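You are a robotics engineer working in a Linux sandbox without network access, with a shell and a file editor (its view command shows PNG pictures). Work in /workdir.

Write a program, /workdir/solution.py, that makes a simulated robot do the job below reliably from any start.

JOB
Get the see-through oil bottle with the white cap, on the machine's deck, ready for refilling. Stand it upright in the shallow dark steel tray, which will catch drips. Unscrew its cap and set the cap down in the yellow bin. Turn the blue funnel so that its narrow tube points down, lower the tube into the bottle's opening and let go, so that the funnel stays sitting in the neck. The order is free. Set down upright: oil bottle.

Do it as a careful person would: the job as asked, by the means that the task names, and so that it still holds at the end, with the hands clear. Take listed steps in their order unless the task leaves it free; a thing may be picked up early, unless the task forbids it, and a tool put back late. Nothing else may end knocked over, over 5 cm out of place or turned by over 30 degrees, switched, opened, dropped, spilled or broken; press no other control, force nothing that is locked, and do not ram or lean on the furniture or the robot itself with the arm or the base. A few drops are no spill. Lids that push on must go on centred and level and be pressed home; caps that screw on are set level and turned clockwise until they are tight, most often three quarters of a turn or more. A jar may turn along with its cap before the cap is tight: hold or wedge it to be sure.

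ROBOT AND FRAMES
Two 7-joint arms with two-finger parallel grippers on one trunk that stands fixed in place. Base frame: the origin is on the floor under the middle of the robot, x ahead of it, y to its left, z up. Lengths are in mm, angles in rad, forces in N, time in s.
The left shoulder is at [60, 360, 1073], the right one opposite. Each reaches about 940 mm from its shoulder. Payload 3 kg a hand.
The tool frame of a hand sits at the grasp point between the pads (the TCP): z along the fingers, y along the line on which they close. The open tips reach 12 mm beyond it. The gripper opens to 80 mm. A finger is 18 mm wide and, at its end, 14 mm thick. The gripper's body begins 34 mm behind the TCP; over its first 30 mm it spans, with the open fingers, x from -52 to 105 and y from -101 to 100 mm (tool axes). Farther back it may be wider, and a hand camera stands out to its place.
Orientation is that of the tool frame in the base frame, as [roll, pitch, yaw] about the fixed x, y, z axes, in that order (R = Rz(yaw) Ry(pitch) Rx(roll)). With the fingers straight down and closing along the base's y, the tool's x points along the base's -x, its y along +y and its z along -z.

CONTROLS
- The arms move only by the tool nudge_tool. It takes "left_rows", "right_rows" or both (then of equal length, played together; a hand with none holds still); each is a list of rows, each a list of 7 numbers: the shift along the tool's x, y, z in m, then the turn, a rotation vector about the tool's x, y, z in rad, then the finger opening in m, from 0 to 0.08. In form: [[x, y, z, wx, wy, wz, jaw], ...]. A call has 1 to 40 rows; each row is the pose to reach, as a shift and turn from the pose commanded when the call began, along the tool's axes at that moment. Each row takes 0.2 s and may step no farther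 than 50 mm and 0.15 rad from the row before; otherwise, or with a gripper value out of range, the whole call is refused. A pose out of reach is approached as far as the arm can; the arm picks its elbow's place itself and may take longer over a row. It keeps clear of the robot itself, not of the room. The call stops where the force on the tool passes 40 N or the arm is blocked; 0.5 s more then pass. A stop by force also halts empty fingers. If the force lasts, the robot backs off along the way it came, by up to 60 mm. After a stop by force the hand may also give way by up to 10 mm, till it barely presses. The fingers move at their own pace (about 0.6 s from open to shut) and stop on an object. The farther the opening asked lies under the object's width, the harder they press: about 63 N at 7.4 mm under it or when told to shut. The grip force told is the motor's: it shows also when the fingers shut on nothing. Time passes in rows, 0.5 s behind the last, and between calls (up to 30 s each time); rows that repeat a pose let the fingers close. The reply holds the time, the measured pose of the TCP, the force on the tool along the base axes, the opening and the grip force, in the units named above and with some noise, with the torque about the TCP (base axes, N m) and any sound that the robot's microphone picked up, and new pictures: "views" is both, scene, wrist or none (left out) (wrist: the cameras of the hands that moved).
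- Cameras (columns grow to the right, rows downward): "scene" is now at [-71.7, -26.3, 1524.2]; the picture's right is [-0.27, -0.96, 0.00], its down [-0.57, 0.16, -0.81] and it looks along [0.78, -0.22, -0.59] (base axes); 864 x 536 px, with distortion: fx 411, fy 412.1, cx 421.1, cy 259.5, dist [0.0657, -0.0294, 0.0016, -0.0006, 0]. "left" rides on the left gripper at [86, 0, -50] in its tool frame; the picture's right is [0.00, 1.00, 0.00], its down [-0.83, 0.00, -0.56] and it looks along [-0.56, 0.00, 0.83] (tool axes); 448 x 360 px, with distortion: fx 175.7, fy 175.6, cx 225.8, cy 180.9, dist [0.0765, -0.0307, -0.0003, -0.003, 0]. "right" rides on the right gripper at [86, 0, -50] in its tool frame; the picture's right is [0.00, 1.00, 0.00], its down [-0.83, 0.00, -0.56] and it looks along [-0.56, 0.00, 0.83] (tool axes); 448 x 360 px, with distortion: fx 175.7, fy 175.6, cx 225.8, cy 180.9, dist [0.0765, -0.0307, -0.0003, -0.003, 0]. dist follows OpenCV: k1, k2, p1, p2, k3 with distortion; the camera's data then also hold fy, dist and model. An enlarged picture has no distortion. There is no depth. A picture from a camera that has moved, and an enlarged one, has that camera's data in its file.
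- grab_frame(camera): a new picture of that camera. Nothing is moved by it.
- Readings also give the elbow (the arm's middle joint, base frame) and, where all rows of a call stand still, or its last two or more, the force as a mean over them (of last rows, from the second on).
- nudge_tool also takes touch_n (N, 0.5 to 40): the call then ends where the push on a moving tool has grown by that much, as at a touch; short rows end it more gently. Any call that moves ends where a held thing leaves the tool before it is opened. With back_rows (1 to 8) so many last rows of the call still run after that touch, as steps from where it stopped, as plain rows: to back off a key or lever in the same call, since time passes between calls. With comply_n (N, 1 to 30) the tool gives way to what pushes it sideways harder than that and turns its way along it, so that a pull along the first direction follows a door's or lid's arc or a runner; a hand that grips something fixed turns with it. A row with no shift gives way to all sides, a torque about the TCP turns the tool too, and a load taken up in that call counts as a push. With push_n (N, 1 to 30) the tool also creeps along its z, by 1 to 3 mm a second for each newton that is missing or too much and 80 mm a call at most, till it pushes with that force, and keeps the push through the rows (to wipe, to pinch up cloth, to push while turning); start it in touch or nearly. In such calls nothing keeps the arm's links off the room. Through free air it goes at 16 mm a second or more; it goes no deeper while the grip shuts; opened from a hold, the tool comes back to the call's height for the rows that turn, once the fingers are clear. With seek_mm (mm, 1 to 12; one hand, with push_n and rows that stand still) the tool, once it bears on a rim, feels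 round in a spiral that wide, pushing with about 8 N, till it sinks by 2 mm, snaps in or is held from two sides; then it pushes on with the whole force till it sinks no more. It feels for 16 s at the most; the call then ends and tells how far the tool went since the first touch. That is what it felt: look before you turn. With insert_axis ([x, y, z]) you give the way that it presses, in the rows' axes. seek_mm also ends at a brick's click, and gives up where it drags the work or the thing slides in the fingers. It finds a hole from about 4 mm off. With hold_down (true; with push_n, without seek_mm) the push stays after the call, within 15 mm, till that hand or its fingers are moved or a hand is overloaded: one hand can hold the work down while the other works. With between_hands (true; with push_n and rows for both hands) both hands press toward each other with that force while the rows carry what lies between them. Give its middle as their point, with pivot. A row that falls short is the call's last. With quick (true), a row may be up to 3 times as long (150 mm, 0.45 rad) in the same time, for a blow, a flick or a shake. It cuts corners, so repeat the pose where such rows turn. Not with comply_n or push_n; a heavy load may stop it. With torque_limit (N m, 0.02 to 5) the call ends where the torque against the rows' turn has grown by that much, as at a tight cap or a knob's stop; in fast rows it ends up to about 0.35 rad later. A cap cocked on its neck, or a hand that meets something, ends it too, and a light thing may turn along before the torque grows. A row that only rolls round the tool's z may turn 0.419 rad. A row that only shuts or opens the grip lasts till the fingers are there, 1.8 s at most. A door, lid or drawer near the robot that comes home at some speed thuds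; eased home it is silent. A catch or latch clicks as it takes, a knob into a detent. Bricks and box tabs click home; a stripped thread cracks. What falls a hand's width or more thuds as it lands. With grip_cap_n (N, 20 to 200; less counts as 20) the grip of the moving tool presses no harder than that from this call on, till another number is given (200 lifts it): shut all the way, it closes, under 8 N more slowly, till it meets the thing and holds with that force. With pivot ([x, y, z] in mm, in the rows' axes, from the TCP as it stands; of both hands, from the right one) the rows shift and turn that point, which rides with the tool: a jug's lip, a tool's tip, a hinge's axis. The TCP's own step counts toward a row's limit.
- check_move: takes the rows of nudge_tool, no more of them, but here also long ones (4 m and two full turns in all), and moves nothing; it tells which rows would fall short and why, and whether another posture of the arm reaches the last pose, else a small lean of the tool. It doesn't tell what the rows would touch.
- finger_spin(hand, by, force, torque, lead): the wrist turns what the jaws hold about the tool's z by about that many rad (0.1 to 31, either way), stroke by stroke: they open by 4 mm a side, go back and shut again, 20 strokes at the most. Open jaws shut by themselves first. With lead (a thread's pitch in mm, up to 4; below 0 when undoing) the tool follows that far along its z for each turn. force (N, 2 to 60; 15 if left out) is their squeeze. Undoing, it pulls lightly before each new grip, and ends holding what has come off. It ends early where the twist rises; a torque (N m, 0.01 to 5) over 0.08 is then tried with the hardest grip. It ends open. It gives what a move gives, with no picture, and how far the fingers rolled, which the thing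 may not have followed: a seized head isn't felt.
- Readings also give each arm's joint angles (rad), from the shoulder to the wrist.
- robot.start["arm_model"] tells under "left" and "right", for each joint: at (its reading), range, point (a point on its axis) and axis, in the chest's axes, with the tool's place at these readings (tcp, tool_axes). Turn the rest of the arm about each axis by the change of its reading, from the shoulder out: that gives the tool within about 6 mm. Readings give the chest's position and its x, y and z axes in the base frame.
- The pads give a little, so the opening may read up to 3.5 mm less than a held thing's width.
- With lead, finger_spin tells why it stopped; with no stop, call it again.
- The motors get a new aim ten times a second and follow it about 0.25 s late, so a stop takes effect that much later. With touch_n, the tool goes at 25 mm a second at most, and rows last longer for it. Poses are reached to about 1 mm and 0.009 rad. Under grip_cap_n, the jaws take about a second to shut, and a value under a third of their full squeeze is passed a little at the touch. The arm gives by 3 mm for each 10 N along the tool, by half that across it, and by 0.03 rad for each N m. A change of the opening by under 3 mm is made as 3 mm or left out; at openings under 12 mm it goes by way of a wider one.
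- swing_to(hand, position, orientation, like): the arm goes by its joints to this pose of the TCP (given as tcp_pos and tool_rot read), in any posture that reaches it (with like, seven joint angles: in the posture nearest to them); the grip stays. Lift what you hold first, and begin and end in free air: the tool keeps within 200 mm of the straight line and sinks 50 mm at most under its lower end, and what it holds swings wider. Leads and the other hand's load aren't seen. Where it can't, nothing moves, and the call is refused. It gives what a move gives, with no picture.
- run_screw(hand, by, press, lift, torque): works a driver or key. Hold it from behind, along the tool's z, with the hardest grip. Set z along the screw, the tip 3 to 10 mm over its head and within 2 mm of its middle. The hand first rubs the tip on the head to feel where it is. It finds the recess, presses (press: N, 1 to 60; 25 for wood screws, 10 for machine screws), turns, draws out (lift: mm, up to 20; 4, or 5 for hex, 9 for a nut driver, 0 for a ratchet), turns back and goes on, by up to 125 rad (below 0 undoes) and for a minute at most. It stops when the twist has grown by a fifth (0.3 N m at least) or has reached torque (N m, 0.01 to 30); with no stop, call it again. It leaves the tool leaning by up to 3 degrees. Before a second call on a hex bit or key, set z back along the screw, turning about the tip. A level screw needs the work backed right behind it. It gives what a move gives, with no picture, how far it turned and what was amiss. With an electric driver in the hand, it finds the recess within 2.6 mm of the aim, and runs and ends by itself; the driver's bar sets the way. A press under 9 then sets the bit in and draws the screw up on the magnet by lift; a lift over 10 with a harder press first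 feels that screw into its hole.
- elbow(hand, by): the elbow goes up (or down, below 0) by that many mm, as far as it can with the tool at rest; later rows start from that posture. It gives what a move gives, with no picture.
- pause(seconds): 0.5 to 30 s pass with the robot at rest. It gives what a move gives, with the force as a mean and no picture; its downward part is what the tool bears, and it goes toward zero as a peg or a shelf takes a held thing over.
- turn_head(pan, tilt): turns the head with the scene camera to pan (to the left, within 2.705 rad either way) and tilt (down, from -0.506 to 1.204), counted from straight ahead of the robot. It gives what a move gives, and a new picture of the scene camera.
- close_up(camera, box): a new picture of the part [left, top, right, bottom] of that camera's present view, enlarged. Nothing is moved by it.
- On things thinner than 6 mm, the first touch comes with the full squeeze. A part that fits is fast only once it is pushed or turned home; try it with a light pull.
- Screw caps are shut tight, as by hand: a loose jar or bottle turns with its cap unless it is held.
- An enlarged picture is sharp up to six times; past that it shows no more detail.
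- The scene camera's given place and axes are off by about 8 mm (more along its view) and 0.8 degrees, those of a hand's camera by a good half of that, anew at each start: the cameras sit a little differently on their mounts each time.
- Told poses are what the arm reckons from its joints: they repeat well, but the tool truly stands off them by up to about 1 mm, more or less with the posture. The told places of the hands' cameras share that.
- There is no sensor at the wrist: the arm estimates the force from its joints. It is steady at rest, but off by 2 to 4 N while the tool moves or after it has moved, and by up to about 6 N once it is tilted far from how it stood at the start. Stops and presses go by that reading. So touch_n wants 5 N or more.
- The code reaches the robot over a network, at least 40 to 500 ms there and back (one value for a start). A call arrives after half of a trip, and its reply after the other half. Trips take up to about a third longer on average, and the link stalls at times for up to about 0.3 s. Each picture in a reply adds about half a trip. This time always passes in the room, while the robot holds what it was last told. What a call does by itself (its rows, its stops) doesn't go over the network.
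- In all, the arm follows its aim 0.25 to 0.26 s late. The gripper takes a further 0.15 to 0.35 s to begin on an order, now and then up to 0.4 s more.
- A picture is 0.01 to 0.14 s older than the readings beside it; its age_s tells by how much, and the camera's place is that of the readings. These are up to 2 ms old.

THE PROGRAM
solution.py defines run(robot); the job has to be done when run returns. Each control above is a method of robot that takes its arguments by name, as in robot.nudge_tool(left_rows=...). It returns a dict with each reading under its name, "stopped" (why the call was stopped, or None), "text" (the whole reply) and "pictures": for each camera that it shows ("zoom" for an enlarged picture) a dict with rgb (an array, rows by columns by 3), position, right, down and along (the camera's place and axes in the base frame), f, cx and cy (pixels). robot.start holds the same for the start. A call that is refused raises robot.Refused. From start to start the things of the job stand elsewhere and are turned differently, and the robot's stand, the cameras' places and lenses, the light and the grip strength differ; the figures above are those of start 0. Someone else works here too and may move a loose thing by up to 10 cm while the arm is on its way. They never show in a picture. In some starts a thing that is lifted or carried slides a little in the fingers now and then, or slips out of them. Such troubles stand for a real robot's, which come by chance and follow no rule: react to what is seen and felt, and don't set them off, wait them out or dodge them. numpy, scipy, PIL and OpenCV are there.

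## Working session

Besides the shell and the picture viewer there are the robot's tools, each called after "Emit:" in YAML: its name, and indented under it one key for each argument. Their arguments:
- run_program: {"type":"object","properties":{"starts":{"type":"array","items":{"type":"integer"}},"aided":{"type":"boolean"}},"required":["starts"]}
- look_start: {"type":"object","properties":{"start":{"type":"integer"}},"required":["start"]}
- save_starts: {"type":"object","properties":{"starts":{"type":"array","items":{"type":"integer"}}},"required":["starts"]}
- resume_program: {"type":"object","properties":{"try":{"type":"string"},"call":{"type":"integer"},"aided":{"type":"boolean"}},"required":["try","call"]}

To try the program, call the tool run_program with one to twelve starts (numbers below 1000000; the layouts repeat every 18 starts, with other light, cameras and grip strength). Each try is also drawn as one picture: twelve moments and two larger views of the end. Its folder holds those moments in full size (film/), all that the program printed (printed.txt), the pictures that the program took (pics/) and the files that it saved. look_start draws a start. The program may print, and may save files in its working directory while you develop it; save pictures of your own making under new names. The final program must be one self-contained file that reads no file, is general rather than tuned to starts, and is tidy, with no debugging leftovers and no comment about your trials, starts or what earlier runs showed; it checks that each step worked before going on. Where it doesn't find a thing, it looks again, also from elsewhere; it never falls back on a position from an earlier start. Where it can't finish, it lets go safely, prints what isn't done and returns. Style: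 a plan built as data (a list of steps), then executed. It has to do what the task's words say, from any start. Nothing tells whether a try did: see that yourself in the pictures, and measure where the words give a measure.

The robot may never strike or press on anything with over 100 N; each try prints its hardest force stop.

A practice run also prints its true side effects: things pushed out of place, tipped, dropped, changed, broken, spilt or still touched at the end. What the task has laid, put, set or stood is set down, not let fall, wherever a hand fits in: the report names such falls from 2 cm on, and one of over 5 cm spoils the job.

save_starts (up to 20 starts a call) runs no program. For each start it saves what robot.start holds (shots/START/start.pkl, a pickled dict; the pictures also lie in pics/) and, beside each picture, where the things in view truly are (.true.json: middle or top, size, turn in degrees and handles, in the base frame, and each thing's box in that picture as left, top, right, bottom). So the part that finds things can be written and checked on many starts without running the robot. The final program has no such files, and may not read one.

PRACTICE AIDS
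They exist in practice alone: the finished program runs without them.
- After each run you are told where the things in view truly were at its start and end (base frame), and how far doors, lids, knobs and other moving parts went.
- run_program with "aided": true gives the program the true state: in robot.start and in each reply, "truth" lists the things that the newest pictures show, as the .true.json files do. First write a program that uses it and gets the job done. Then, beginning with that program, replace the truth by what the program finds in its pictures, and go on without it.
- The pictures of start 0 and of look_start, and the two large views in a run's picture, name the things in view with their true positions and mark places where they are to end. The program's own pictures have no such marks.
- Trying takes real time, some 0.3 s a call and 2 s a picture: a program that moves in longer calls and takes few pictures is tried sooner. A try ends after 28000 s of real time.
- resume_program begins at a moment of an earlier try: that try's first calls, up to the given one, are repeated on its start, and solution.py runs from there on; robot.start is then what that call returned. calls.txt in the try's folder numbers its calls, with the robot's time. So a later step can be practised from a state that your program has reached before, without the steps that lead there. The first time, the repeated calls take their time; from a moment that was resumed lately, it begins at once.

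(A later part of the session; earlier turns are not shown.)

View /workdir/pics/m1.png

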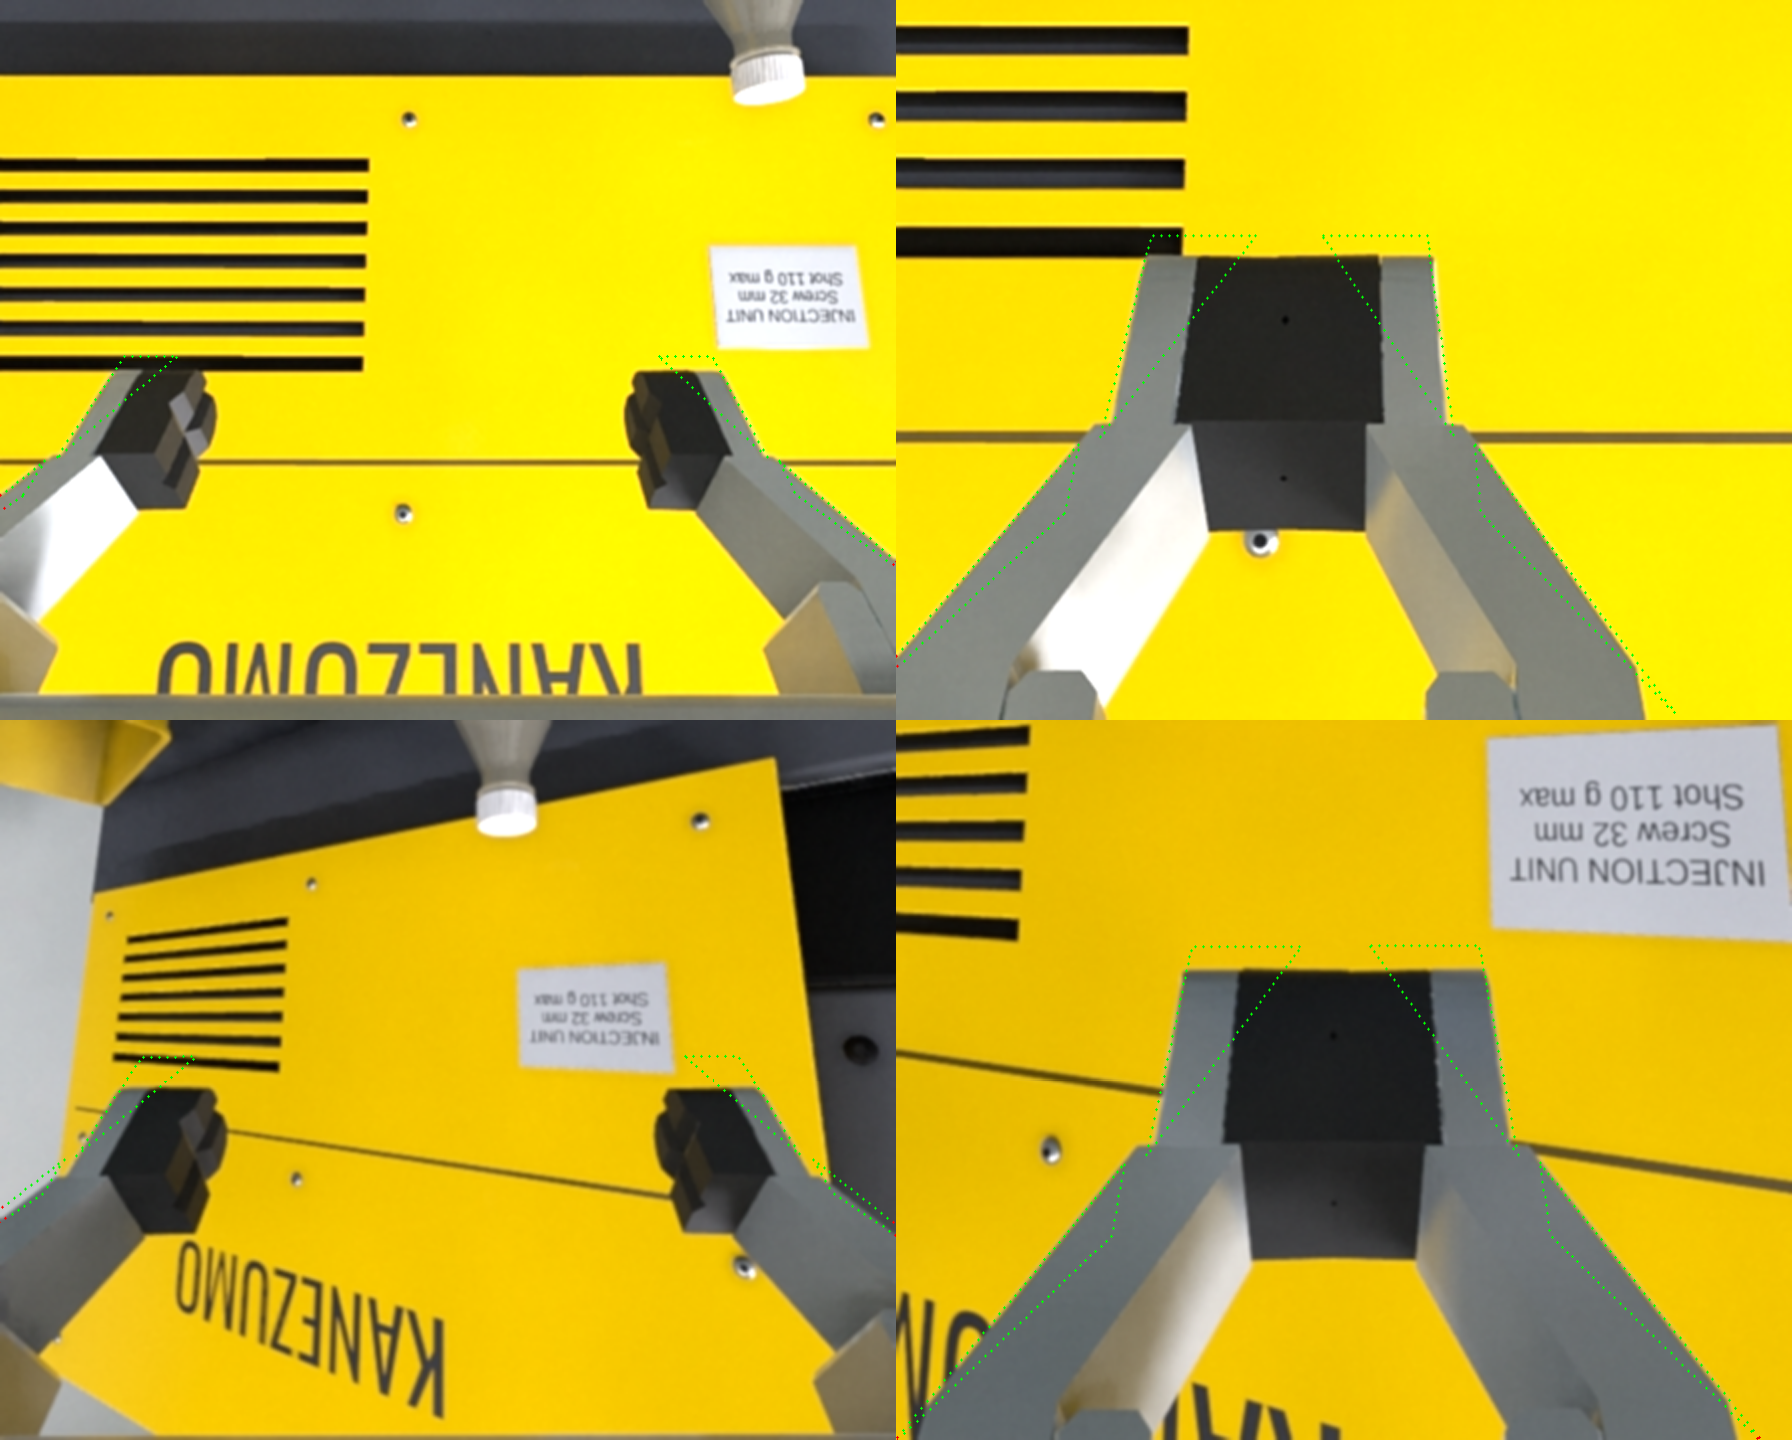

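```bash
cd /workdir; ls; cat mk.sh; wc -l src/*; cat src/a_head.py src/b_geo.py
```

```text
dev
mk.sh
pics
runs
shots
solution.py
src
start0
#!/bin/bash
cd /workdir
case $1 in
 truth) cat src/a_head.py src/b_geo.py src/c_arm.py src/d_truth.py src/e_job.py src/z_log.py > solution.py;;
 dev) cat src/a_head.py src/b_geo.py src/c_arm.py src/d_sight.py src/e_job.py src/z_log.py > solution.py;;
 final) cat src/a_head.py src/b_geo.py src/c_arm.py src/d_sight.py src/e_job.py > solution.py;;
esac
python3 -B -c "import solution" && wc -l solution.py
   40 src/a_head.py
  139 src/b_geo.py
  184 src/c_arm.py
  183 src/d1_engine.py
   51 src/d_truth.py
  335 src/e_job.py
   24 src/z_log.py
  956 total
"""Get the oil bottle ready for refilling.

The right hand stands the bottle in the tray, unscrews the cap while the left hand holds
the bottle, and sets the cap down in the bin. It then takes the funnel by its tube, turns
it over and passes it to the left hand, which lowers it into the neck by its rim.

Lengths are in mm. Headings, pitches and rolls are in degrees, all other angles in rad.
"""
import math
from itertools import product

import cv2
import numpy as np
from scipy.spatial import cKDTree
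from scipy.spatial.transform import Rotation

UP = np.array([0.0, 0.0, 1.0])

# The machine. Its frame lies on the deck, under the middle of the yellow housing's front.
DECK = 860.0
HOUSING_WIDTH, HOUSING_LOW, HOUSING_HIGH = 668.0, 168.0, 620.0
RISER_X, DECK_EDGE_X = 50.0, -320.0

# Round things as (radius, height) outlines; open boxes as length, width and height.
BOTTLE = np.array([(36, 0), (36, 112), (14.5, 168), (17, 178), (17, 201)], float)
FUNNEL = np.array([(57.5, 0), (8.5, 70), (6, 125)], float)
CAP = np.array([(17, -8), (17, 8)], float)
OUTLINES = {"bottle": BOTTLE, "funnel": FUNNEL, "cap": CAP}
BOXES = {"tray": (200.0, 300.0, 40.0), "bin": (200.0, 160.0, 100.0)}
BOX_FLOOR = 4.0
CAP_HEIGHT = 193.0      # of the cap's middle over the bottle's foot
NECK_HEIGHT = 196.0
FUNNEL_SEAT = 65.0      # from the funnel's mouth to where its cone bears on the neck
CONE = math.radians(35)


class Trouble(Exception):
    """A step cannot go on as planned."""


# ---------------------------------------------------------------- geometry

def unit(v):
    return np.asarray(v, float) / np.linalg.norm(v)


def turn(vector):
    """The rotation matrix of a rotation vector."""
    x, y, z = vector
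    angle = math.sqrt(x * x + y * y + z * z) + 1e-12
    K = np.array([[0, -z, y], [z, 0, -x], [-y, x, 0]]) / angle
    return np.eye(3) + math.sin(angle) * K + (1 - math.cos(angle)) * K @ K


def turn_vector(R):
    return Rotation.from_matrix(R).as_rotvec()


def yawed(degrees):
    return turn(UP * math.radians(degrees))


def axes(z, x):
    """The rotation with this z axis, and its x axis as near to x as can be."""
    z = unit(z)
    x = unit(x - z * (z @ x))
    return np.column_stack([x, np.cross(z, x), z])


def pointing(heading, pitch, roll=180):
    """Fingers along a heading, pitched down. The camera is on top at roll 0, below at 180."""
    return yawed(heading) @ turn([0, math.radians(90 + pitch), 0]) @ yawed(roll + 180)


def heading_of(v):
    return math.degrees(math.atan2(v[1], v[0]))


class Pose:
    """A place and a rotation."""

    def __init__(self, p, R=np.eye(3)):
        self.p, self.R = np.array(p, float), np.array(R, float)
        self.x, self.y, self.z = self.R.T

    def __call__(self, points):
        return np.asarray(points) @ self.R.T + self.p

    def __matmul__(self, other):
        return Pose(self(other.p), self.R @ other.R)

    def inverse(self):
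        return Pose(-self.R.T @ self.p, self.R.T)

    def shifted(self, shift):
        return Pose(self.p + shift, self.R)

    def raised(self, height):
        return self.shifted(height * UP)

    def backed(self, distance):
        return self.shifted(-distance * self.z)

    def distance(self, other):
        return float(np.linalg.norm(self.p - other.p))

    def angle(self, other):
        return float(np.linalg.norm(turn_vector(self.R.T @ other.R)))


def glide(a, b, step=35.0, long_way=False):
    """Poses on the straight line from a to b. The hand rolls the short or the long way."""
    axis = np.cross(a.z, b.z)
    swing = axis * math.atan2(np.linalg.norm(axis), a.z @ b.z) / (np.linalg.norm(axis) + 1e-12)
    roll = heading_of((turn(swing) @ a.R).T @ b.x)
    if long_way:
        roll -= math.copysign(360, roll)
    angle = math.hypot(np.linalg.norm(swing), math.radians(roll))
    count = max(1, math.ceil(a.distance(b) / step), math.ceil(angle / 0.12))
    return [Pose(a.p + t * (b.p - a.p), turn(t * swing) @ a.R @ yawed(t * roll))
            for t in np.arange(1, count + 1) / count]


def through(poses, step=35.0):
    return [pose for a, b in zip(poses, poses[1:]) for pose in glide(a, b, step)]


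def block(*spans, pitch=12.0):
    """Points on the faces of a box, given its x, y and z spans."""
    ticks = [np.linspace(a, b, math.ceil(abs(b - a) / pitch) + 1) for a, b in spans]
    points = np.array(list(product(*ticks)))
    return points[np.isclose(points[:, :, None], spans).any(axis=(1, 2))]


def rings(outline, count=16):
    """Points on the circles of a round thing."""
    angles = np.arange(count) * 2 * math.pi / count
    return np.array([(r * math.cos(a), r * math.sin(a), h) for r, h in outline for a in angles])


GRIPPER_BODY = np.vstack([
    block((-20, 20), (-90, 90), (-100, -34)),
    block((-16, 16), (-101, 101), (-104, -35)),
    block((-31, 31), (-31, 31), (-100, -85)),
    block((-52, -30), (-16, 16), (-82, -47)),
    Pose([94, 0, -63], turn([0, -0.594, 0]))(block((-13, 13), (-13, 13), (-13, 13))),
    np.linspace([90, 0, -60], [25, 0, -97], 8)])
FINGER = np.vstack([block((-9, 9), (0, 14), (-7, 12)), block((-10, 10), (10, 26), (-34, -20))])


def hand_points(jaw):
    """Points on the hand, in the tool frame."""
    finger = FINGER + [0, jaw / 2, 0]
    return np.vstack([GRIPPER_BODY, finger, finger * [1, -1, 1]])


def outside_box(name, points):
    """How far points in a box's frame lie outside its walls (below 0: inside)."""
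    length, width, _ = BOXES[name]
    return np.maximum(abs(points[..., 0]) - length / 2, abs(points[..., 1]) - width / 2)


def gaps(name, pose, points):
    """About how far each point is from a thing."""
    local = pose.inverse()(points)
    x, y, z = local.T
    if name == "machine":
        deck = np.maximum(z, DECK_EDGE_X - x)
        return np.minimum.reduce([deck, RISER_X - x, np.maximum(-x, HOUSING_LOW - z)])
    if name in BOXES:
        across, above = abs(outside_box(name, local)) - 4, z - BOXES[name][2]
    else:
        radius, height = OUTLINES[name].T
        across = 0.85 * (np.hypot(x, y) - np.interp(z, height, radius))
        above = np.maximum(z - height[-1], height[0] - z)
    corner = np.hypot(np.maximum(across, 0), np.maximum(above, 0))
    return corner + np.minimum(np.maximum(across, above), 0)
```

```bash
cd /workdir; cat src/c_arm.py src/d_truth.py src/z_log.py
```

```text
# ---------------------------------------------------------------- arms

class Link:
    """The robot and its latest readings."""

    def __init__(self, robot):
        self.robot = robot
        self.readings = dict(robot.start)

    def call(self, control, **arguments):
        try:
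            reply = getattr(self.robot, control)(**arguments)
        except self.robot.Refused as refusal:
            raise Trouble(f"{control} was refused: {refusal}") from None
        self.readings.update(reply)
        return reply


class Chain:
    """The joints of one arm, to foresee where a path takes them."""

    ELBOW_STRAIGHT = 0.47

    def __init__(self, start, side):
        model = start["arm_model"][side]
        chest = Pose(start["chest position"], np.transpose(start["chest axes"]))
        self.zero = np.array(model["at"])
        self.low, self.high = np.transpose(model["range"])
        self.low[3] = self.ELBOW_STRAIGHT
        self.axes = [unit(chest.R @ axis) for axis in model["axis"]]
        self.points = chest(model["point"])
        self.tool = chest @ Pose(model["tcp"], axes(model["tool_axes"][2], np.array(model["tool_axes"][0])))
        self.shoulder = self.points[0]
        self.inward = 1 if side == "right" else -1

    def place(self, q):
        """Each joint's axis and point, and the tool's pose."""
        p, R, joints = np.zeros(3), np.eye(3), []
        for axis, point, angle in zip(self.axes, self.points, q - self.zero):
            joints.append((R @ axis, R @ point + p))
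            R = R @ turn(axis * angle)
            p = joints[-1][1] - R @ point
        return (*np.swapaxes(joints, 0, 1), Pose(p, R) @ self.tool)

    def follow(self, q, path):
        """The joint angles along a path, or None if it leaves the reach."""
        postures = []
        for goal in path:
            for _ in range(12):
                joint_axes, points, tool = self.place(q)
                error = np.r_[(goal.p - tool.p) / 300, turn_vector(goal.R @ tool.R.T)]
                if abs(error).max() < 0.002:
                    break
                J = np.c_[np.cross(joint_axes, tool.p - points) / 300, joint_axes].T
                change = J.T @ np.linalg.solve(J @ J.T + 0.001 * np.eye(6), error)
                q = np.clip(q + change * min(1, 0.3 / abs(change).max()), self.low, self.high)
            else:
                return None
            postures.append(q)
        return postures

    def slack(self, postures):
        """The least angle left to a joint's end."""
        return float(np.minimum(postures - self.low, self.high - postures).min())

    def balls(self, q):
        """Centres and radii of balls that cover the forearm and wrist."""
        joint_axes, points, tool = self.place(q)
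        elbow, wrist = points[3], points[5]
        plate = 80 * self.inward * joint_axes[5]
        forearm = wrist + 130 * joint_axes[4] * np.sign(joint_axes[4] @ (elbow - wrist))
        centres = [elbow, (elbow + forearm) / 2, forearm, wrist, wrist + plate, forearm + 0.7 * plate,
                   tool.backed(240).p, tool.backed(190).p, tool.backed(135).p]
        return np.array(centres), np.array([75, 65, 60, 55, 48, 48, 52, 50, 50])


class Arm:
    """One arm: its readings, its moves and the planning of its paths."""

    def __init__(self, link, side, things):
        self.link, self.side, self.things = link, side, things
        self.chain = Chain(link.readings, side)
        self.aim = self.pose
        self.jaw = min(80.0, self.width)
        self.load = None    # the name of the held thing and its pose in the tool frame

    def reading(self, name):
        return np.array(self.link.readings[f"{self.side}_{name}"], float)

    @property
    def pose(self):
        return Pose(self.reading("tcp_pos"), Rotation.from_euler("xyz", self.reading("tool_rot")).as_matrix())

    @property
    def width(self):
        return float(self.reading("gripper_width"))

    @property
    def force(self):
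        return self.reading("contact_force")

    def heading_to(self, point):
        return heading_of(point - self.chain.shoulder)

    def play(self, path, touch=None, firm=False):
        """Move through the poses; tell whether a touch ended the move.

        A firm move, in contact, counts from the pose last commanded, not the one measured.
        """
        if not firm:
            self.aim = self.pose
        options = {"touch_n": touch} if touch else {}
        while path:
            back = self.aim.inverse()
            count = next((k for k, pose in enumerate(path[:40]) if self.aim.angle(pose) > 2.8), 40)
            part, path = path[:count], path[count:]
            rows = [[*(shift.p / 1000), *turn_vector(shift.R), self.jaw / 1000]
                    for shift in (back @ pose for pose in part)]
            reply = self.link.call("nudge_tool", **{f"{self.side}_rows": np.array(rows).tolist()}, **options)
            self.aim = part[-1]
            if reply["stopped"] or "out of reach" in reply["text"]:
                if touch and "as much as was asked" in (reply["stopped"] or ""):
                    self.aim = self.pose
                    return True
                if reply["stopped"] or self.pose.distance(self.aim) > 4 or self.pose.angle(self.aim) > 0.04:
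                    self.aim = self.pose
                    raise Trouble(f"the {self.side} hand: {reply['stopped'] or 'out of reach'}")
        return False

    def move(self, *goals, step=30.0, touch=None, firm=False):
        return self.play(through([self.aim if firm else self.pose, *goals], step), touch, firm)

    def grip(self, jaw):
        """Set the opening and wait for the fingers."""
        self.jaw = jaw
        self.play([self.aim] * 4, firm=True)
        return self.width

    def clearance(self, path, postures=(), jaw=None, ignore=()):
        """The least gap that the hand, its load and the arm leave to the things."""
        held = [self.load[0]] if self.load else []
        points = hand_points(self.width if jaw is None else jaw)
        if self.load:
            points = np.vstack([points, self.load[1](rings(OUTLINES[held[0]]))])
        points = np.vstack([pose(points) for pose in path])
        radii = np.zeros(len(points))
        for q in postures:
            centres, sizes = self.chain.balls(q)
            points, radii = np.vstack([points, centres]), np.r_[radii, sizes - 8]
        return min(float((gaps(name, pose, points) - radii).min())
                   for name, pose in self.things.items() if name not in (*held, *ignore))

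    def route(self, goal, then=(), gap=12.0, slack=0.2, step=35.0):
        """A clear path to the goal from which the joints can go on through further poses."""
        start = self.pose
        gap = min(gap, self.clearance([start]) - 1, self.clearance([goal]) - 1)
        joints = self.reading("joint angles")
        slack = min(slack, self.chain.slack(joints) - 0.02)
        for level, long_way in product((0, 1130, 1200, 1270), (False, True)):
            first, last = (self.lifted(pose, level) for pose in (start, goal))
            path = glide(first, last, step, long_way)
            if level:
                path = glide(start, first, step) + path + glide(last, goal, step)
            if self.clearance(path) < gap:
                continue
            postures = self.chain.follow(joints, path + through([goal, *then]))
            if postures and self.chain.slack(postures) >= slack:
                if self.clearance([goal], postures[::2]) >= min(gap, 5):
                    return path
        return None

    def lifted(self, pose, level):
        """The pose raised to a level, and drawn in where that would stretch the arm."""
        rise = max(0.0, level - pose.p[2])
        out = (pose.p - self.chain.shoulder) * [1, 1, 0]
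        return pose.raised(rise).shifted(-unit(out) * (0.35 * rise if np.linalg.norm(out) > 800 else 0))

    def go(self, goal, then=(), step=35.0):
        path = self.route(goal, then, step=step) or self.route(goal, then, gap=5, slack=0.05, step=step)
        if not path:
            raise Trouble(f"no clear way for the {self.side} hand")
        self.play(path)


import pickle, time
NAMES={'bottle':'lube oil bottle','cap':'lube oil bottle cap','funnel':'funnel','tray':'purge tray','bin':'yellow regrind bin'}
def true_pose(name,t):
    c=np.array(t['centre']); R=yawed(t['yaw'])
    if name=='funnel': c=c-10*R[:,0]
    if name!='cap': c[2]=t['foot_top_z'][0]
    return Pose(c,R)
class Sight:
    def __init__(s,link,things): s.link,s.things=link,things
    def shot(s,arm,name,tag,at=None,rad=0):
        rep=s.link.call('grab_frame',camera=arm.side); pic=rep['pictures'][arm.side]
        s.link.keep(pic,f'{tag}_{name}_{arm.side}')
        if at is not None:
            d=at-pic['position']; z=d@pic['along']
            if z>30:
                u,v=pic['cx']+pic['f']*(d@pic['right'])/z,pic['cy']+pic['f']*(d@pic['down'])/z; r=rad*pic['f']/z
                box=[int(max(0,u-r)),int(max(0,v-r)),int(min(448,u+r)),int(min(360,v+r))]
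                if box[2]-box[0]>10 and box[3]-box[1]>10:
                    s.link.keep(s.link.call('close_up',camera=arm.side,box=box)['pictures']['zoom'],f'{tag}_{name}_{arm.side}_zoom')
        return {t['name']:t for t in rep['truth']}
    def calibrate(s,arm):
        s.search(arm,'machine')
        for j in (80,0):
            arm.grip(j); s.shot(arm,'fingers','cal%d'%j)
            s.link.keep(s.link.call('close_up',camera=arm.side,box=[74,120,374,360] if j else [149,200,299,320])['pictures']['zoom'],f'cal{j}_fingers_{arm.side}_zoom')
        arm.grip(80)
    def search(s,arm,name):
        if name=='machine':
            T=s.shot(arm,name,'search')
            if 'injection unit' in T:
                c=T['injection unit']['centre']; s.things[name]=Pose([c[0]-216,c[1]-146,DECK]); print('machine',s.things[name].p)
            return True
        T=s.shot(arm,name,'search') if name in('bottle','tray') else {t['name']:t for t in s.link.readings['truth']}
        if NAMES[name] not in T: T=s.shot(arm,name,'search')
        if NAMES[name] not in T: return False
        if T[NAMES[name]]['tilt']>10: raise Trouble(name+' lies tilted')
        s.things[name]=true_pose(name,T[NAMES[name]]); return True
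    def check(s,arm,name):
        at,rad={'bottle':(170,60),'funnel':(60,90),'bin':(60,150),'tray':(20,200)}[name]
        T=s.shot(arm,name,'check',s.things[name]([0,0,at]),rad)
        if NAMES[name] not in T: return False
        if T[NAMES[name]]['tilt']>170: return True
        if T[NAMES[name]]['tilt']>10: raise Trouble(name+' lies tilted')
        s.things[name]=true_pose(name,T[NAMES[name]]); return True
    def check_load(s,holder,arm):
        name,inhand=holder.load; P=holder.pose@inhand
        T=s.shot(arm,name,'held',P([0,0,60]),100)
        t=T.get(NAMES[name]); print('   held',name,'thought',P([10,0,62.5]).round(1),round(math.degrees(math.acos(P.z[2]))),'true',t and (t['centre'],t['tilt']))
        if not t or np.linalg.norm(P([10,0,62.5])-t['centre'])>30: raise Trouble('lost the '+name)
        return True
MACHINE={}; STARTS={}


import pickle as _pickle
np.set_printoptions(precision=1,suppress=True,linewidth=200)
_call=Link.call
def _logged(s,control,**a):
    rep=_call(s,control,**a)
    s.n=getattr(s,'n',0)+1
    if control=='nudge_tool':
        h='left' if 'left_rows' in a else 'right'; l=s.readings
        extra=[x for x in rep['text'].split('\n') if not x.startswith(('left_','right_','clock','chest','head pan','left joints allow','right joints allow'))]
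        print(f"{s.n} {h[0]} t{l['clock']} n{len(a[h+'_rows'])} {l[h+'_tcp_pos']} F{l[h+'_contact_force']} w{l[h+'_gripper_width']}/{l[h+'_grasp_force']} q{np.round(l[h+'_joint angles'],2).tolist()}".replace(', ',' '),*( ['>>',*[e[:110] for e in extra]] if extra else []))
    seen=s.__dict__.setdefault('seen',{})
    for t in rep.get('truth') or []:
        if 'tilt' in t:
            o=seen.get(t['name'])
            if o is None or np.linalg.norm(np.subtract(o['centre'],t['centre']))>2.5 or abs(o['tilt']-t['tilt'])>2:
                print('      *',t['name'],t['centre'],t['yaw'],t['tilt']); seen[t['name']]=t
    return rep
Link.call=_logged
def _keep(s,pic,tag):
    last={k:v for k,v in s.readings.items() if k not in('pictures','arm_model','text')}
    _pickle.dump({'pic':pic,'last':last},open(f'v{s.n:03d}_{tag}.pkl','wb'))
Link.keep=_keep
```

```bash
cd /workdir; cat src/e_job.py
```

```text
# ---------------------------------------------------------------- the job

class Job:
    """The steps of the job and the checks that go with them."""

    def __init__(self, robot):
        self.link = Link(robot)
        self.things = {"machine": Pose([940, -310, DECK])}
        self.left, self.right = (Arm(self.link, side, self.things) for side in ("left", "right"))
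        self.sight = Sight(self.link, self.things)
        self.capped = True

    # ------------------------------------------------------------ looking

    def park(self, arm):
        if arm.load is None:
            arm.go(Pose([560, -400 * arm.chain.inward, 1250], pointing(0, 80)))

    def watch(self, arm, point, distance, angles):
        """Aim the arm's camera at a point, by the first heading, slope and roll that it can."""
        for heading, slope, roll in angles:
            R = pointing(heading, slope + (34 if roll else -34), roll)
            path = arm.route(Pose(point - distance * pointing(heading, slope)[:, 2] - R @ CAMERA_PLACE, R))
            if path:
                return arm.play(path)
        raise Trouble(f"the {arm.side} hand finds no place to look from")

    def survey(self, *names):
        """Find things anywhere on the deck, from one place after another."""
        missing = set(names)
        for side, place, heading, pitch in VIEWS:
            arm, other = (self.left, self.right) if side == "left" else (self.right, self.left)
            if missing == {"tray"} and side == "right" or "tray" not in missing and side == "left":
                continue
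            arm.go(Pose(place, pointing(heading, pitch)))
            missing -= {name for name in sorted(missing) if self.sight.search(arm, name)}
            if not missing:
                return
        raise Trouble("cannot find the " + " or the ".join(sorted(missing)))

    def get_ready(self):
        self.park(self.left)
        self.survey("machine", "bottle", "funnel", "bin")
        machine = self.things["machine"]
        for arm, aside, heading in ((self.right, 0, 0), (self.left, 300, -30)):
            R = pointing(heading, 45)
            arm.go(Pose(machine([-310, aside, 310]) - R @ CAMERA_PLACE, R))
            self.sight.calibrate(arm)
            if arm is self.right:
                self.park(arm)
        self.survey("tray")
        self.park(self.left)
        self.survey("bottle", "funnel", "bin")

    # ------------------------------------------------------------ taking

    def take(self, arm, name, grasps, jaw, widths):
        """Grip a thing, looking again on the way in case it has been moved."""
        for _ in range(5):
            arm.jaw = jaw
            grasp = next((g for g in grasps(self.things[name]) if self.can_grasp(arm, name, g, jaw)), None)
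            if grasp is None:
                raise Trouble(f"no room to grip the {name}")
            planned = self.things[name]
            arm.go(grasp.backed(75), then=[grasp])
            if not self.sight.check(arm, name):
                self.survey(name)
                continue
            if planned.distance(self.things[name]) > 15:
                continue
            grasp = grasp.shifted(self.things[name].p - planned.p)
            planned = self.things[name]
            blocked = arm.move(grasp.backed(40), grasp, step=6, touch=10)
            if not blocked and self.sight.check(arm, name) and planned.distance(self.things[name]) < 8:
                if widths[0] < arm.grip(0) < widths[1]:
                    return
                arm.grip(jaw)
            arm.move(grasp.backed(75))
            if not self.sight.check(arm, name):
                self.survey(name)
        raise Trouble(f"cannot get hold of the {name}")

    def can_grasp(self, arm, name, grasp, jaw):
        way_in = glide(grasp.backed(75), grasp, 15)
        if arm.clearance(way_in, jaw=jaw, ignore=[name]) < 10:
            return False
        return arm.route(grasp.backed(75), then=[grasp, arm.lifted(grasp, 1130)]) is not None

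    def hold(self, arm, name, pose):
        arm.load = name, arm.pose.inverse() @ pose

    def release(self, arm, jaw):
        name, inhand = arm.load
        self.things[name] = arm.pose @ inhand
        arm.load = None
        arm.grip(jaw)

    # ------------------------------------------------------------ the bottle

    @staticmethod
    def cap_grasp(bottle, heading, pitch=45):
        return Pose(bottle([0, 0, CAP_HEIGHT + 5]), pointing(heading, pitch)).backed(2)

    def cap_grasps(self, bottle):
        ahead = self.right.heading_to(bottle.p)
        return (self.cap_grasp(bottle, ahead + aside, pitch)
                for pitch in (45, 30) for aside in (0, -15, 15, -30, 30, 45))

    @staticmethod
    def body_grasp(bottle, heading):
        return Pose(bottle([0, 0, 90]), pointing(heading, 5, 0)).backed(8)

    def work_spot(self):
        """Where in the tray both hands can work on the bottle."""
        tray = self.things["tray"]
        spots = [tray([x, y, BOX_FLOOR]) for x in np.linspace(-45, 45, 7) for y in np.linspace(-95, 95, 13)]

        def cost(spot):
            reach = np.linalg.norm((spot - self.right.chain.shoulder)[:2])
            crowd = gaps("funnel", self.things["funnel"], spot[None])[0]
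            return np.linalg.norm(spot - tray.p) + 5 * max(0, reach - 840) + 2 * max(0, 90 - crowd)

        return min(spots, key=cost)

    def stand_bottle(self):
        arm = self.right
        self.take(arm, "bottle", self.cap_grasps, jaw=70, widths=(28, 37))
        self.hold(arm, "bottle", self.things["bottle"])
        arm.move(arm.pose.raised(20), step=7)
        for _ in range(3):
            spot = self.work_spot()
            spin = arm.heading_to(spot) - heading_of(arm.pose.z)
            goal = Pose(spot, yawed(spin) @ (arm.pose @ arm.load[1]).R) @ arm.load[1].inverse()
            arm.go(goal.raised(55), then=[goal], step=25)
            tray = self.things["tray"]
            if self.sight.check(self.left, "tray") and tray.distance(self.things["tray"]) < 10:
                break
        arm.move(goal.raised(14), step=10)
        arm.move(goal.raised(-8), step=2, touch=5)
        self.release(arm, 46)
        self.sight.check(arm, "bottle")

    def unscrew_cap(self):
        left, right = self.left, self.right
        left.jaw = 80
        bottle = self.things["bottle"]
        heading = next((h for h in (-70, -60, -80) if self.can_hold(self.body_grasp(bottle, h))), None)
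        if heading is None:
            raise Trouble("no room to hold the bottle")
        hold = self.body_grasp(bottle, heading)
        left.go(hold.backed(70), then=[hold])
        self.sight.check(left, "bottle")
        hold = self.body_grasp(self.things["bottle"], heading)
        left.move(hold.backed(50), hold, step=5, touch=10)
        left.grip(0)
        self.sight.check(right, "bottle")
        bottle = self.things["bottle"]
        ahead = right.heading_to(bottle.p)
        stroke = [self.cap_grasp(bottle, ahead + aside) for aside in np.linspace(-18, 36, 10)]
        for count in range(14):
            right.move(*([stroke[0]] if count == 0 else stroke[::-1]))
            right.grip(0)
            right.play(stroke[1:] + stroke[-1:], firm=True)
            apart = right.pose.p[2] - left.pose.p[2]
            right.play([stroke[-1].raised(7)] * 3, firm=True)
            print('pull', count, right.pose.p[2] - left.pose.p[2] - apart)
            if right.pose.p[2] - left.pose.p[2] - apart > 4.5:
                break
            right.play(stroke[-1:], firm=True)
            right.grip(46)
        else:
            raise Trouble("the cap does not come off")
        self.capped = False
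        right.move(stroke[-1].raised(30), step=5, firm=True)
        right.load = "cap", stroke[-1].inverse() @ Pose(bottle([0, 0, CAP_HEIGHT + 2]))
        right.move(right.lifted(right.pose, 1140))
        left.grip(80)
        left.move(hold.backed(70), step=10)
        self.sight.check(left, "bottle")
        left.go(Pose([640, 300, 1200], pointing(-45, 50, 90)))

    def can_hold(self, hold):
        left = self.left
        return (left.clearance(glide(hold.backed(70), hold, 15), jaw=80, ignore=["bottle"]) > 8
                and left.route(hold.backed(70), then=[hold]) is not None)

    # ------------------------------------------------------------ the cap

    def bin_poses(self):
        """Tool poses in the bin's frame that bring the cap near its floor, the lowest first."""
        arm, box = self.right, self.things["bin"]
        cap = arm.load[1](rings(CAP))
        points = np.vstack([hand_points(40), hand_points(50)[len(GRIPPER_BODY):], cap])
        places = np.array(list(product(range(-72, 73, 6), range(-54, 55, 6), [0])), np.float32)
        ahead, found = arm.heading_to(box.p), []
        for aside, lean, dip in product(range(-105, 106, 15), range(-20, 41, 10), range(-30, 31, 10)):
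            R = pointing(ahead + aside, 90 - lean) @ turn([math.radians(dip), 0, 0])
            reach = box(places + [0, 0, 130]) - 207 * R[:, 2] - arm.chain.shoulder
            along = reach @ R[:, 2]
            near = places[np.hypot(along, np.sqrt((reach ** 2).sum(1) - along ** 2) - 88) < 715]
            if len(near):
                R = box.R.T @ R
                local = (points @ R.T).astype(np.float32)
                local = local[local[:, 2] < 90]
                over_wall = abs(outside_box("bin", near[:, None] + local) + 3) < 8
                heights = (np.where(over_wall, BOXES["bin"][2] + 3, BOX_FLOOR + 3) - local[:, 2]).max(1)
                best = heights.argmin()
                pose = Pose(near[best] + heights[best] * UP, R)
                found.append((pose(arm.load[1].p)[2] + 0.02 * abs(aside), pose))
        return [pose for _, pose in sorted(found, key=lambda entry: entry[0])]

    def bin_cap(self):
        arm = self.right
        for _ in range(4):
            box = self.things["bin"]
            for low in self.bin_poses()[:40]:
                high = (box @ low).raised(115 - low(hand_points(40))[:, 2].min())
                entry = arm.lifted(high, high.p[2] + 30)
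                if arm.route(entry, then=[high, box @ low], slack=0.1):
                    break
            else:
                raise Trouble("cannot reach into the bin")
            arm.go(entry, then=[high, box @ low])
            if not self.sight.check(arm, "bin"):
                self.survey("bin")
            elif box.distance(self.things["bin"]) < 8 and box.angle(self.things["bin"]) < 0.1:
                break
        low = self.things["bin"] @ low
        high = low.raised(high.p[2] - low.p[2])
        arm.move(high)
        arm.move(low, step=5, touch=7)
        print('cap at', (arm.pose @ arm.load[1]).p, 'tool', arm.pose.z)
        self.release(arm, 46)
        del self.things["cap"]
        arm.move(high, entry, step=12)

    # ------------------------------------------------------------ the funnel

    def tube_grasps(self, funnel):
        ahead = self.right.heading_to(funnel.p)
        return (Pose(funnel([0, 0, 100]), pointing(ahead + aside, pitch))
                for pitch in (45, 30) for aside in (0, -15, 15, -30, 30, -45, 45, 60))

    @staticmethod
    def rim_grasp(funnel, around, flip):
        """The fingers astride the cone's wall, so many degrees round the rim from the tab."""
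        out = funnel.R @ yawed(around)[:, 0]
        inward = funnel.z * math.cos(CONE) - out * math.sin(CONE)
        return Pose(funnel.p + 56 * out + 12 * inward, axes(inward, flip * np.cross(funnel.z, out)))

    def seated_tool(self, inhand, heading):
        """The left tool's pose with the funnel sitting in the neck."""
        mouth = self.things["bottle"].p + (NECK_HEIGHT + FUNNEL_SEAT) * UP
        R = axes(-UP, np.array([1.0, 0, 0]))
        R = yawed(heading - heading_of((R @ inhand.R.T)[:, 2])) @ R
        return Pose(mouth, R) @ inhand.inverse()

    def seat_funnel(self):
        left, right = self.left, self.right
        self.take(right, "funnel", self.tube_grasps, jaw=56, widths=(10, 21))
        self.hold(right, "funnel", self.things["funnel"])
        right.move(right.pose.raised(20), step=7)
        R = pointing(60, 15, 0)
        mouth = np.array([self.things["machine"].p[0] - 200, -150, 1130])
        right.go(Pose(mouth - R @ right.load[1].p, R))
        self.sight.check_load(right, right)
        funnel = right.pose @ right.load[1]
        other = cKDTree(right.pose(hand_points(15)))
        wanted = unit([0.3, -0.8, -0.5])
        options = sorted(product(range(45, 316, 15), (-1, 1)), key=lambda o: -wanted @ self.rim_grasp(funnel, *o).z)
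        left.jaw = 36
        for around, flip in options[:16]:
            grasp = self.rim_grasp(funnel, around, flip)
            seated = self.seated_tool(grasp.inverse() @ funnel, -45)
            if other.query(grasp(hand_points(36)))[0].min() > 25 and left.route(
                    grasp.backed(80), then=[grasp, seated.raised(90), seated], slack=0.4):
                break
        else:
            raise Trouble("the left hand cannot take the funnel")
        print('around', around, flip)
        self.things["funnel"] = funnel
        left.go(grasp.backed(80), then=[grasp, seated.raised(90), seated])
        self.sight.check_load(right, left)
        funnel = right.pose @ right.load[1]
        grasp = self.rim_grasp(funnel, around, flip)
        left.move(grasp.backed(40), grasp, step=5, touch=10)
        left.grip(0)
        before = right.force
        left.play([grasp.backed(4)] * 3, firm=True)
        print('tug', right.force - before)
        left.play([grasp] * 2, firm=True)
        self.release(right, 56)
        self.hold(left, "funnel", funnel)
        right.move(right.pose.backed(70))
        bottle = self.things["bottle"]
        self.watch(right, bottle([0, 0, NECK_HEIGHT]), 330, product((60, 75, 45), (30, 40), (0, 180)))
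        seated = self.seated_tool(left.load[1], -45)
        left.go(seated.raised(85), then=[seated])
        self.sight.check(right, "bottle")
        self.sight.check_load(left, left)
        self.sight.check_load(left, right)
        seated = self.seated_tool(left.load[1], -45)
        left.move(seated.raised(70))
        left.move(seated.raised(-6), step=3, touch=5)
        print('seat', left.pose.p - seated.p)
        self.sight.check_load(left, left)
        self.release(left, 24)
        left.move(left.pose.backed(70), step=10)
        self.sight.check(left, "funnel")
        self.sight.check(right, "funnel")
        self.park(right)
        self.park(left)


VIEWS = [("right", [700, -260, 1240], 0, 80), ("left", [700, 150, 1240], 0, 80)]
CAMERA_PLACE = np.array([86.0, 0.0, -50.0])

PLAN = [
    ("find the things", Job.get_ready),
    ("stand the bottle in the tray", Job.stand_bottle),
    ("unscrew the cap", Job.unscrew_cap),
    ("set the cap down in the bin", Job.bin_cap),
    ("seat the funnel in the neck", Job.seat_funnel),
]


def run(robot):
    job = Job(robot)
    for name, step in PLAN:
        print('==', name)
        try:
            step(job)
        except Trouble as trouble:
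            print('TROUBLE', trouble)
            return
```

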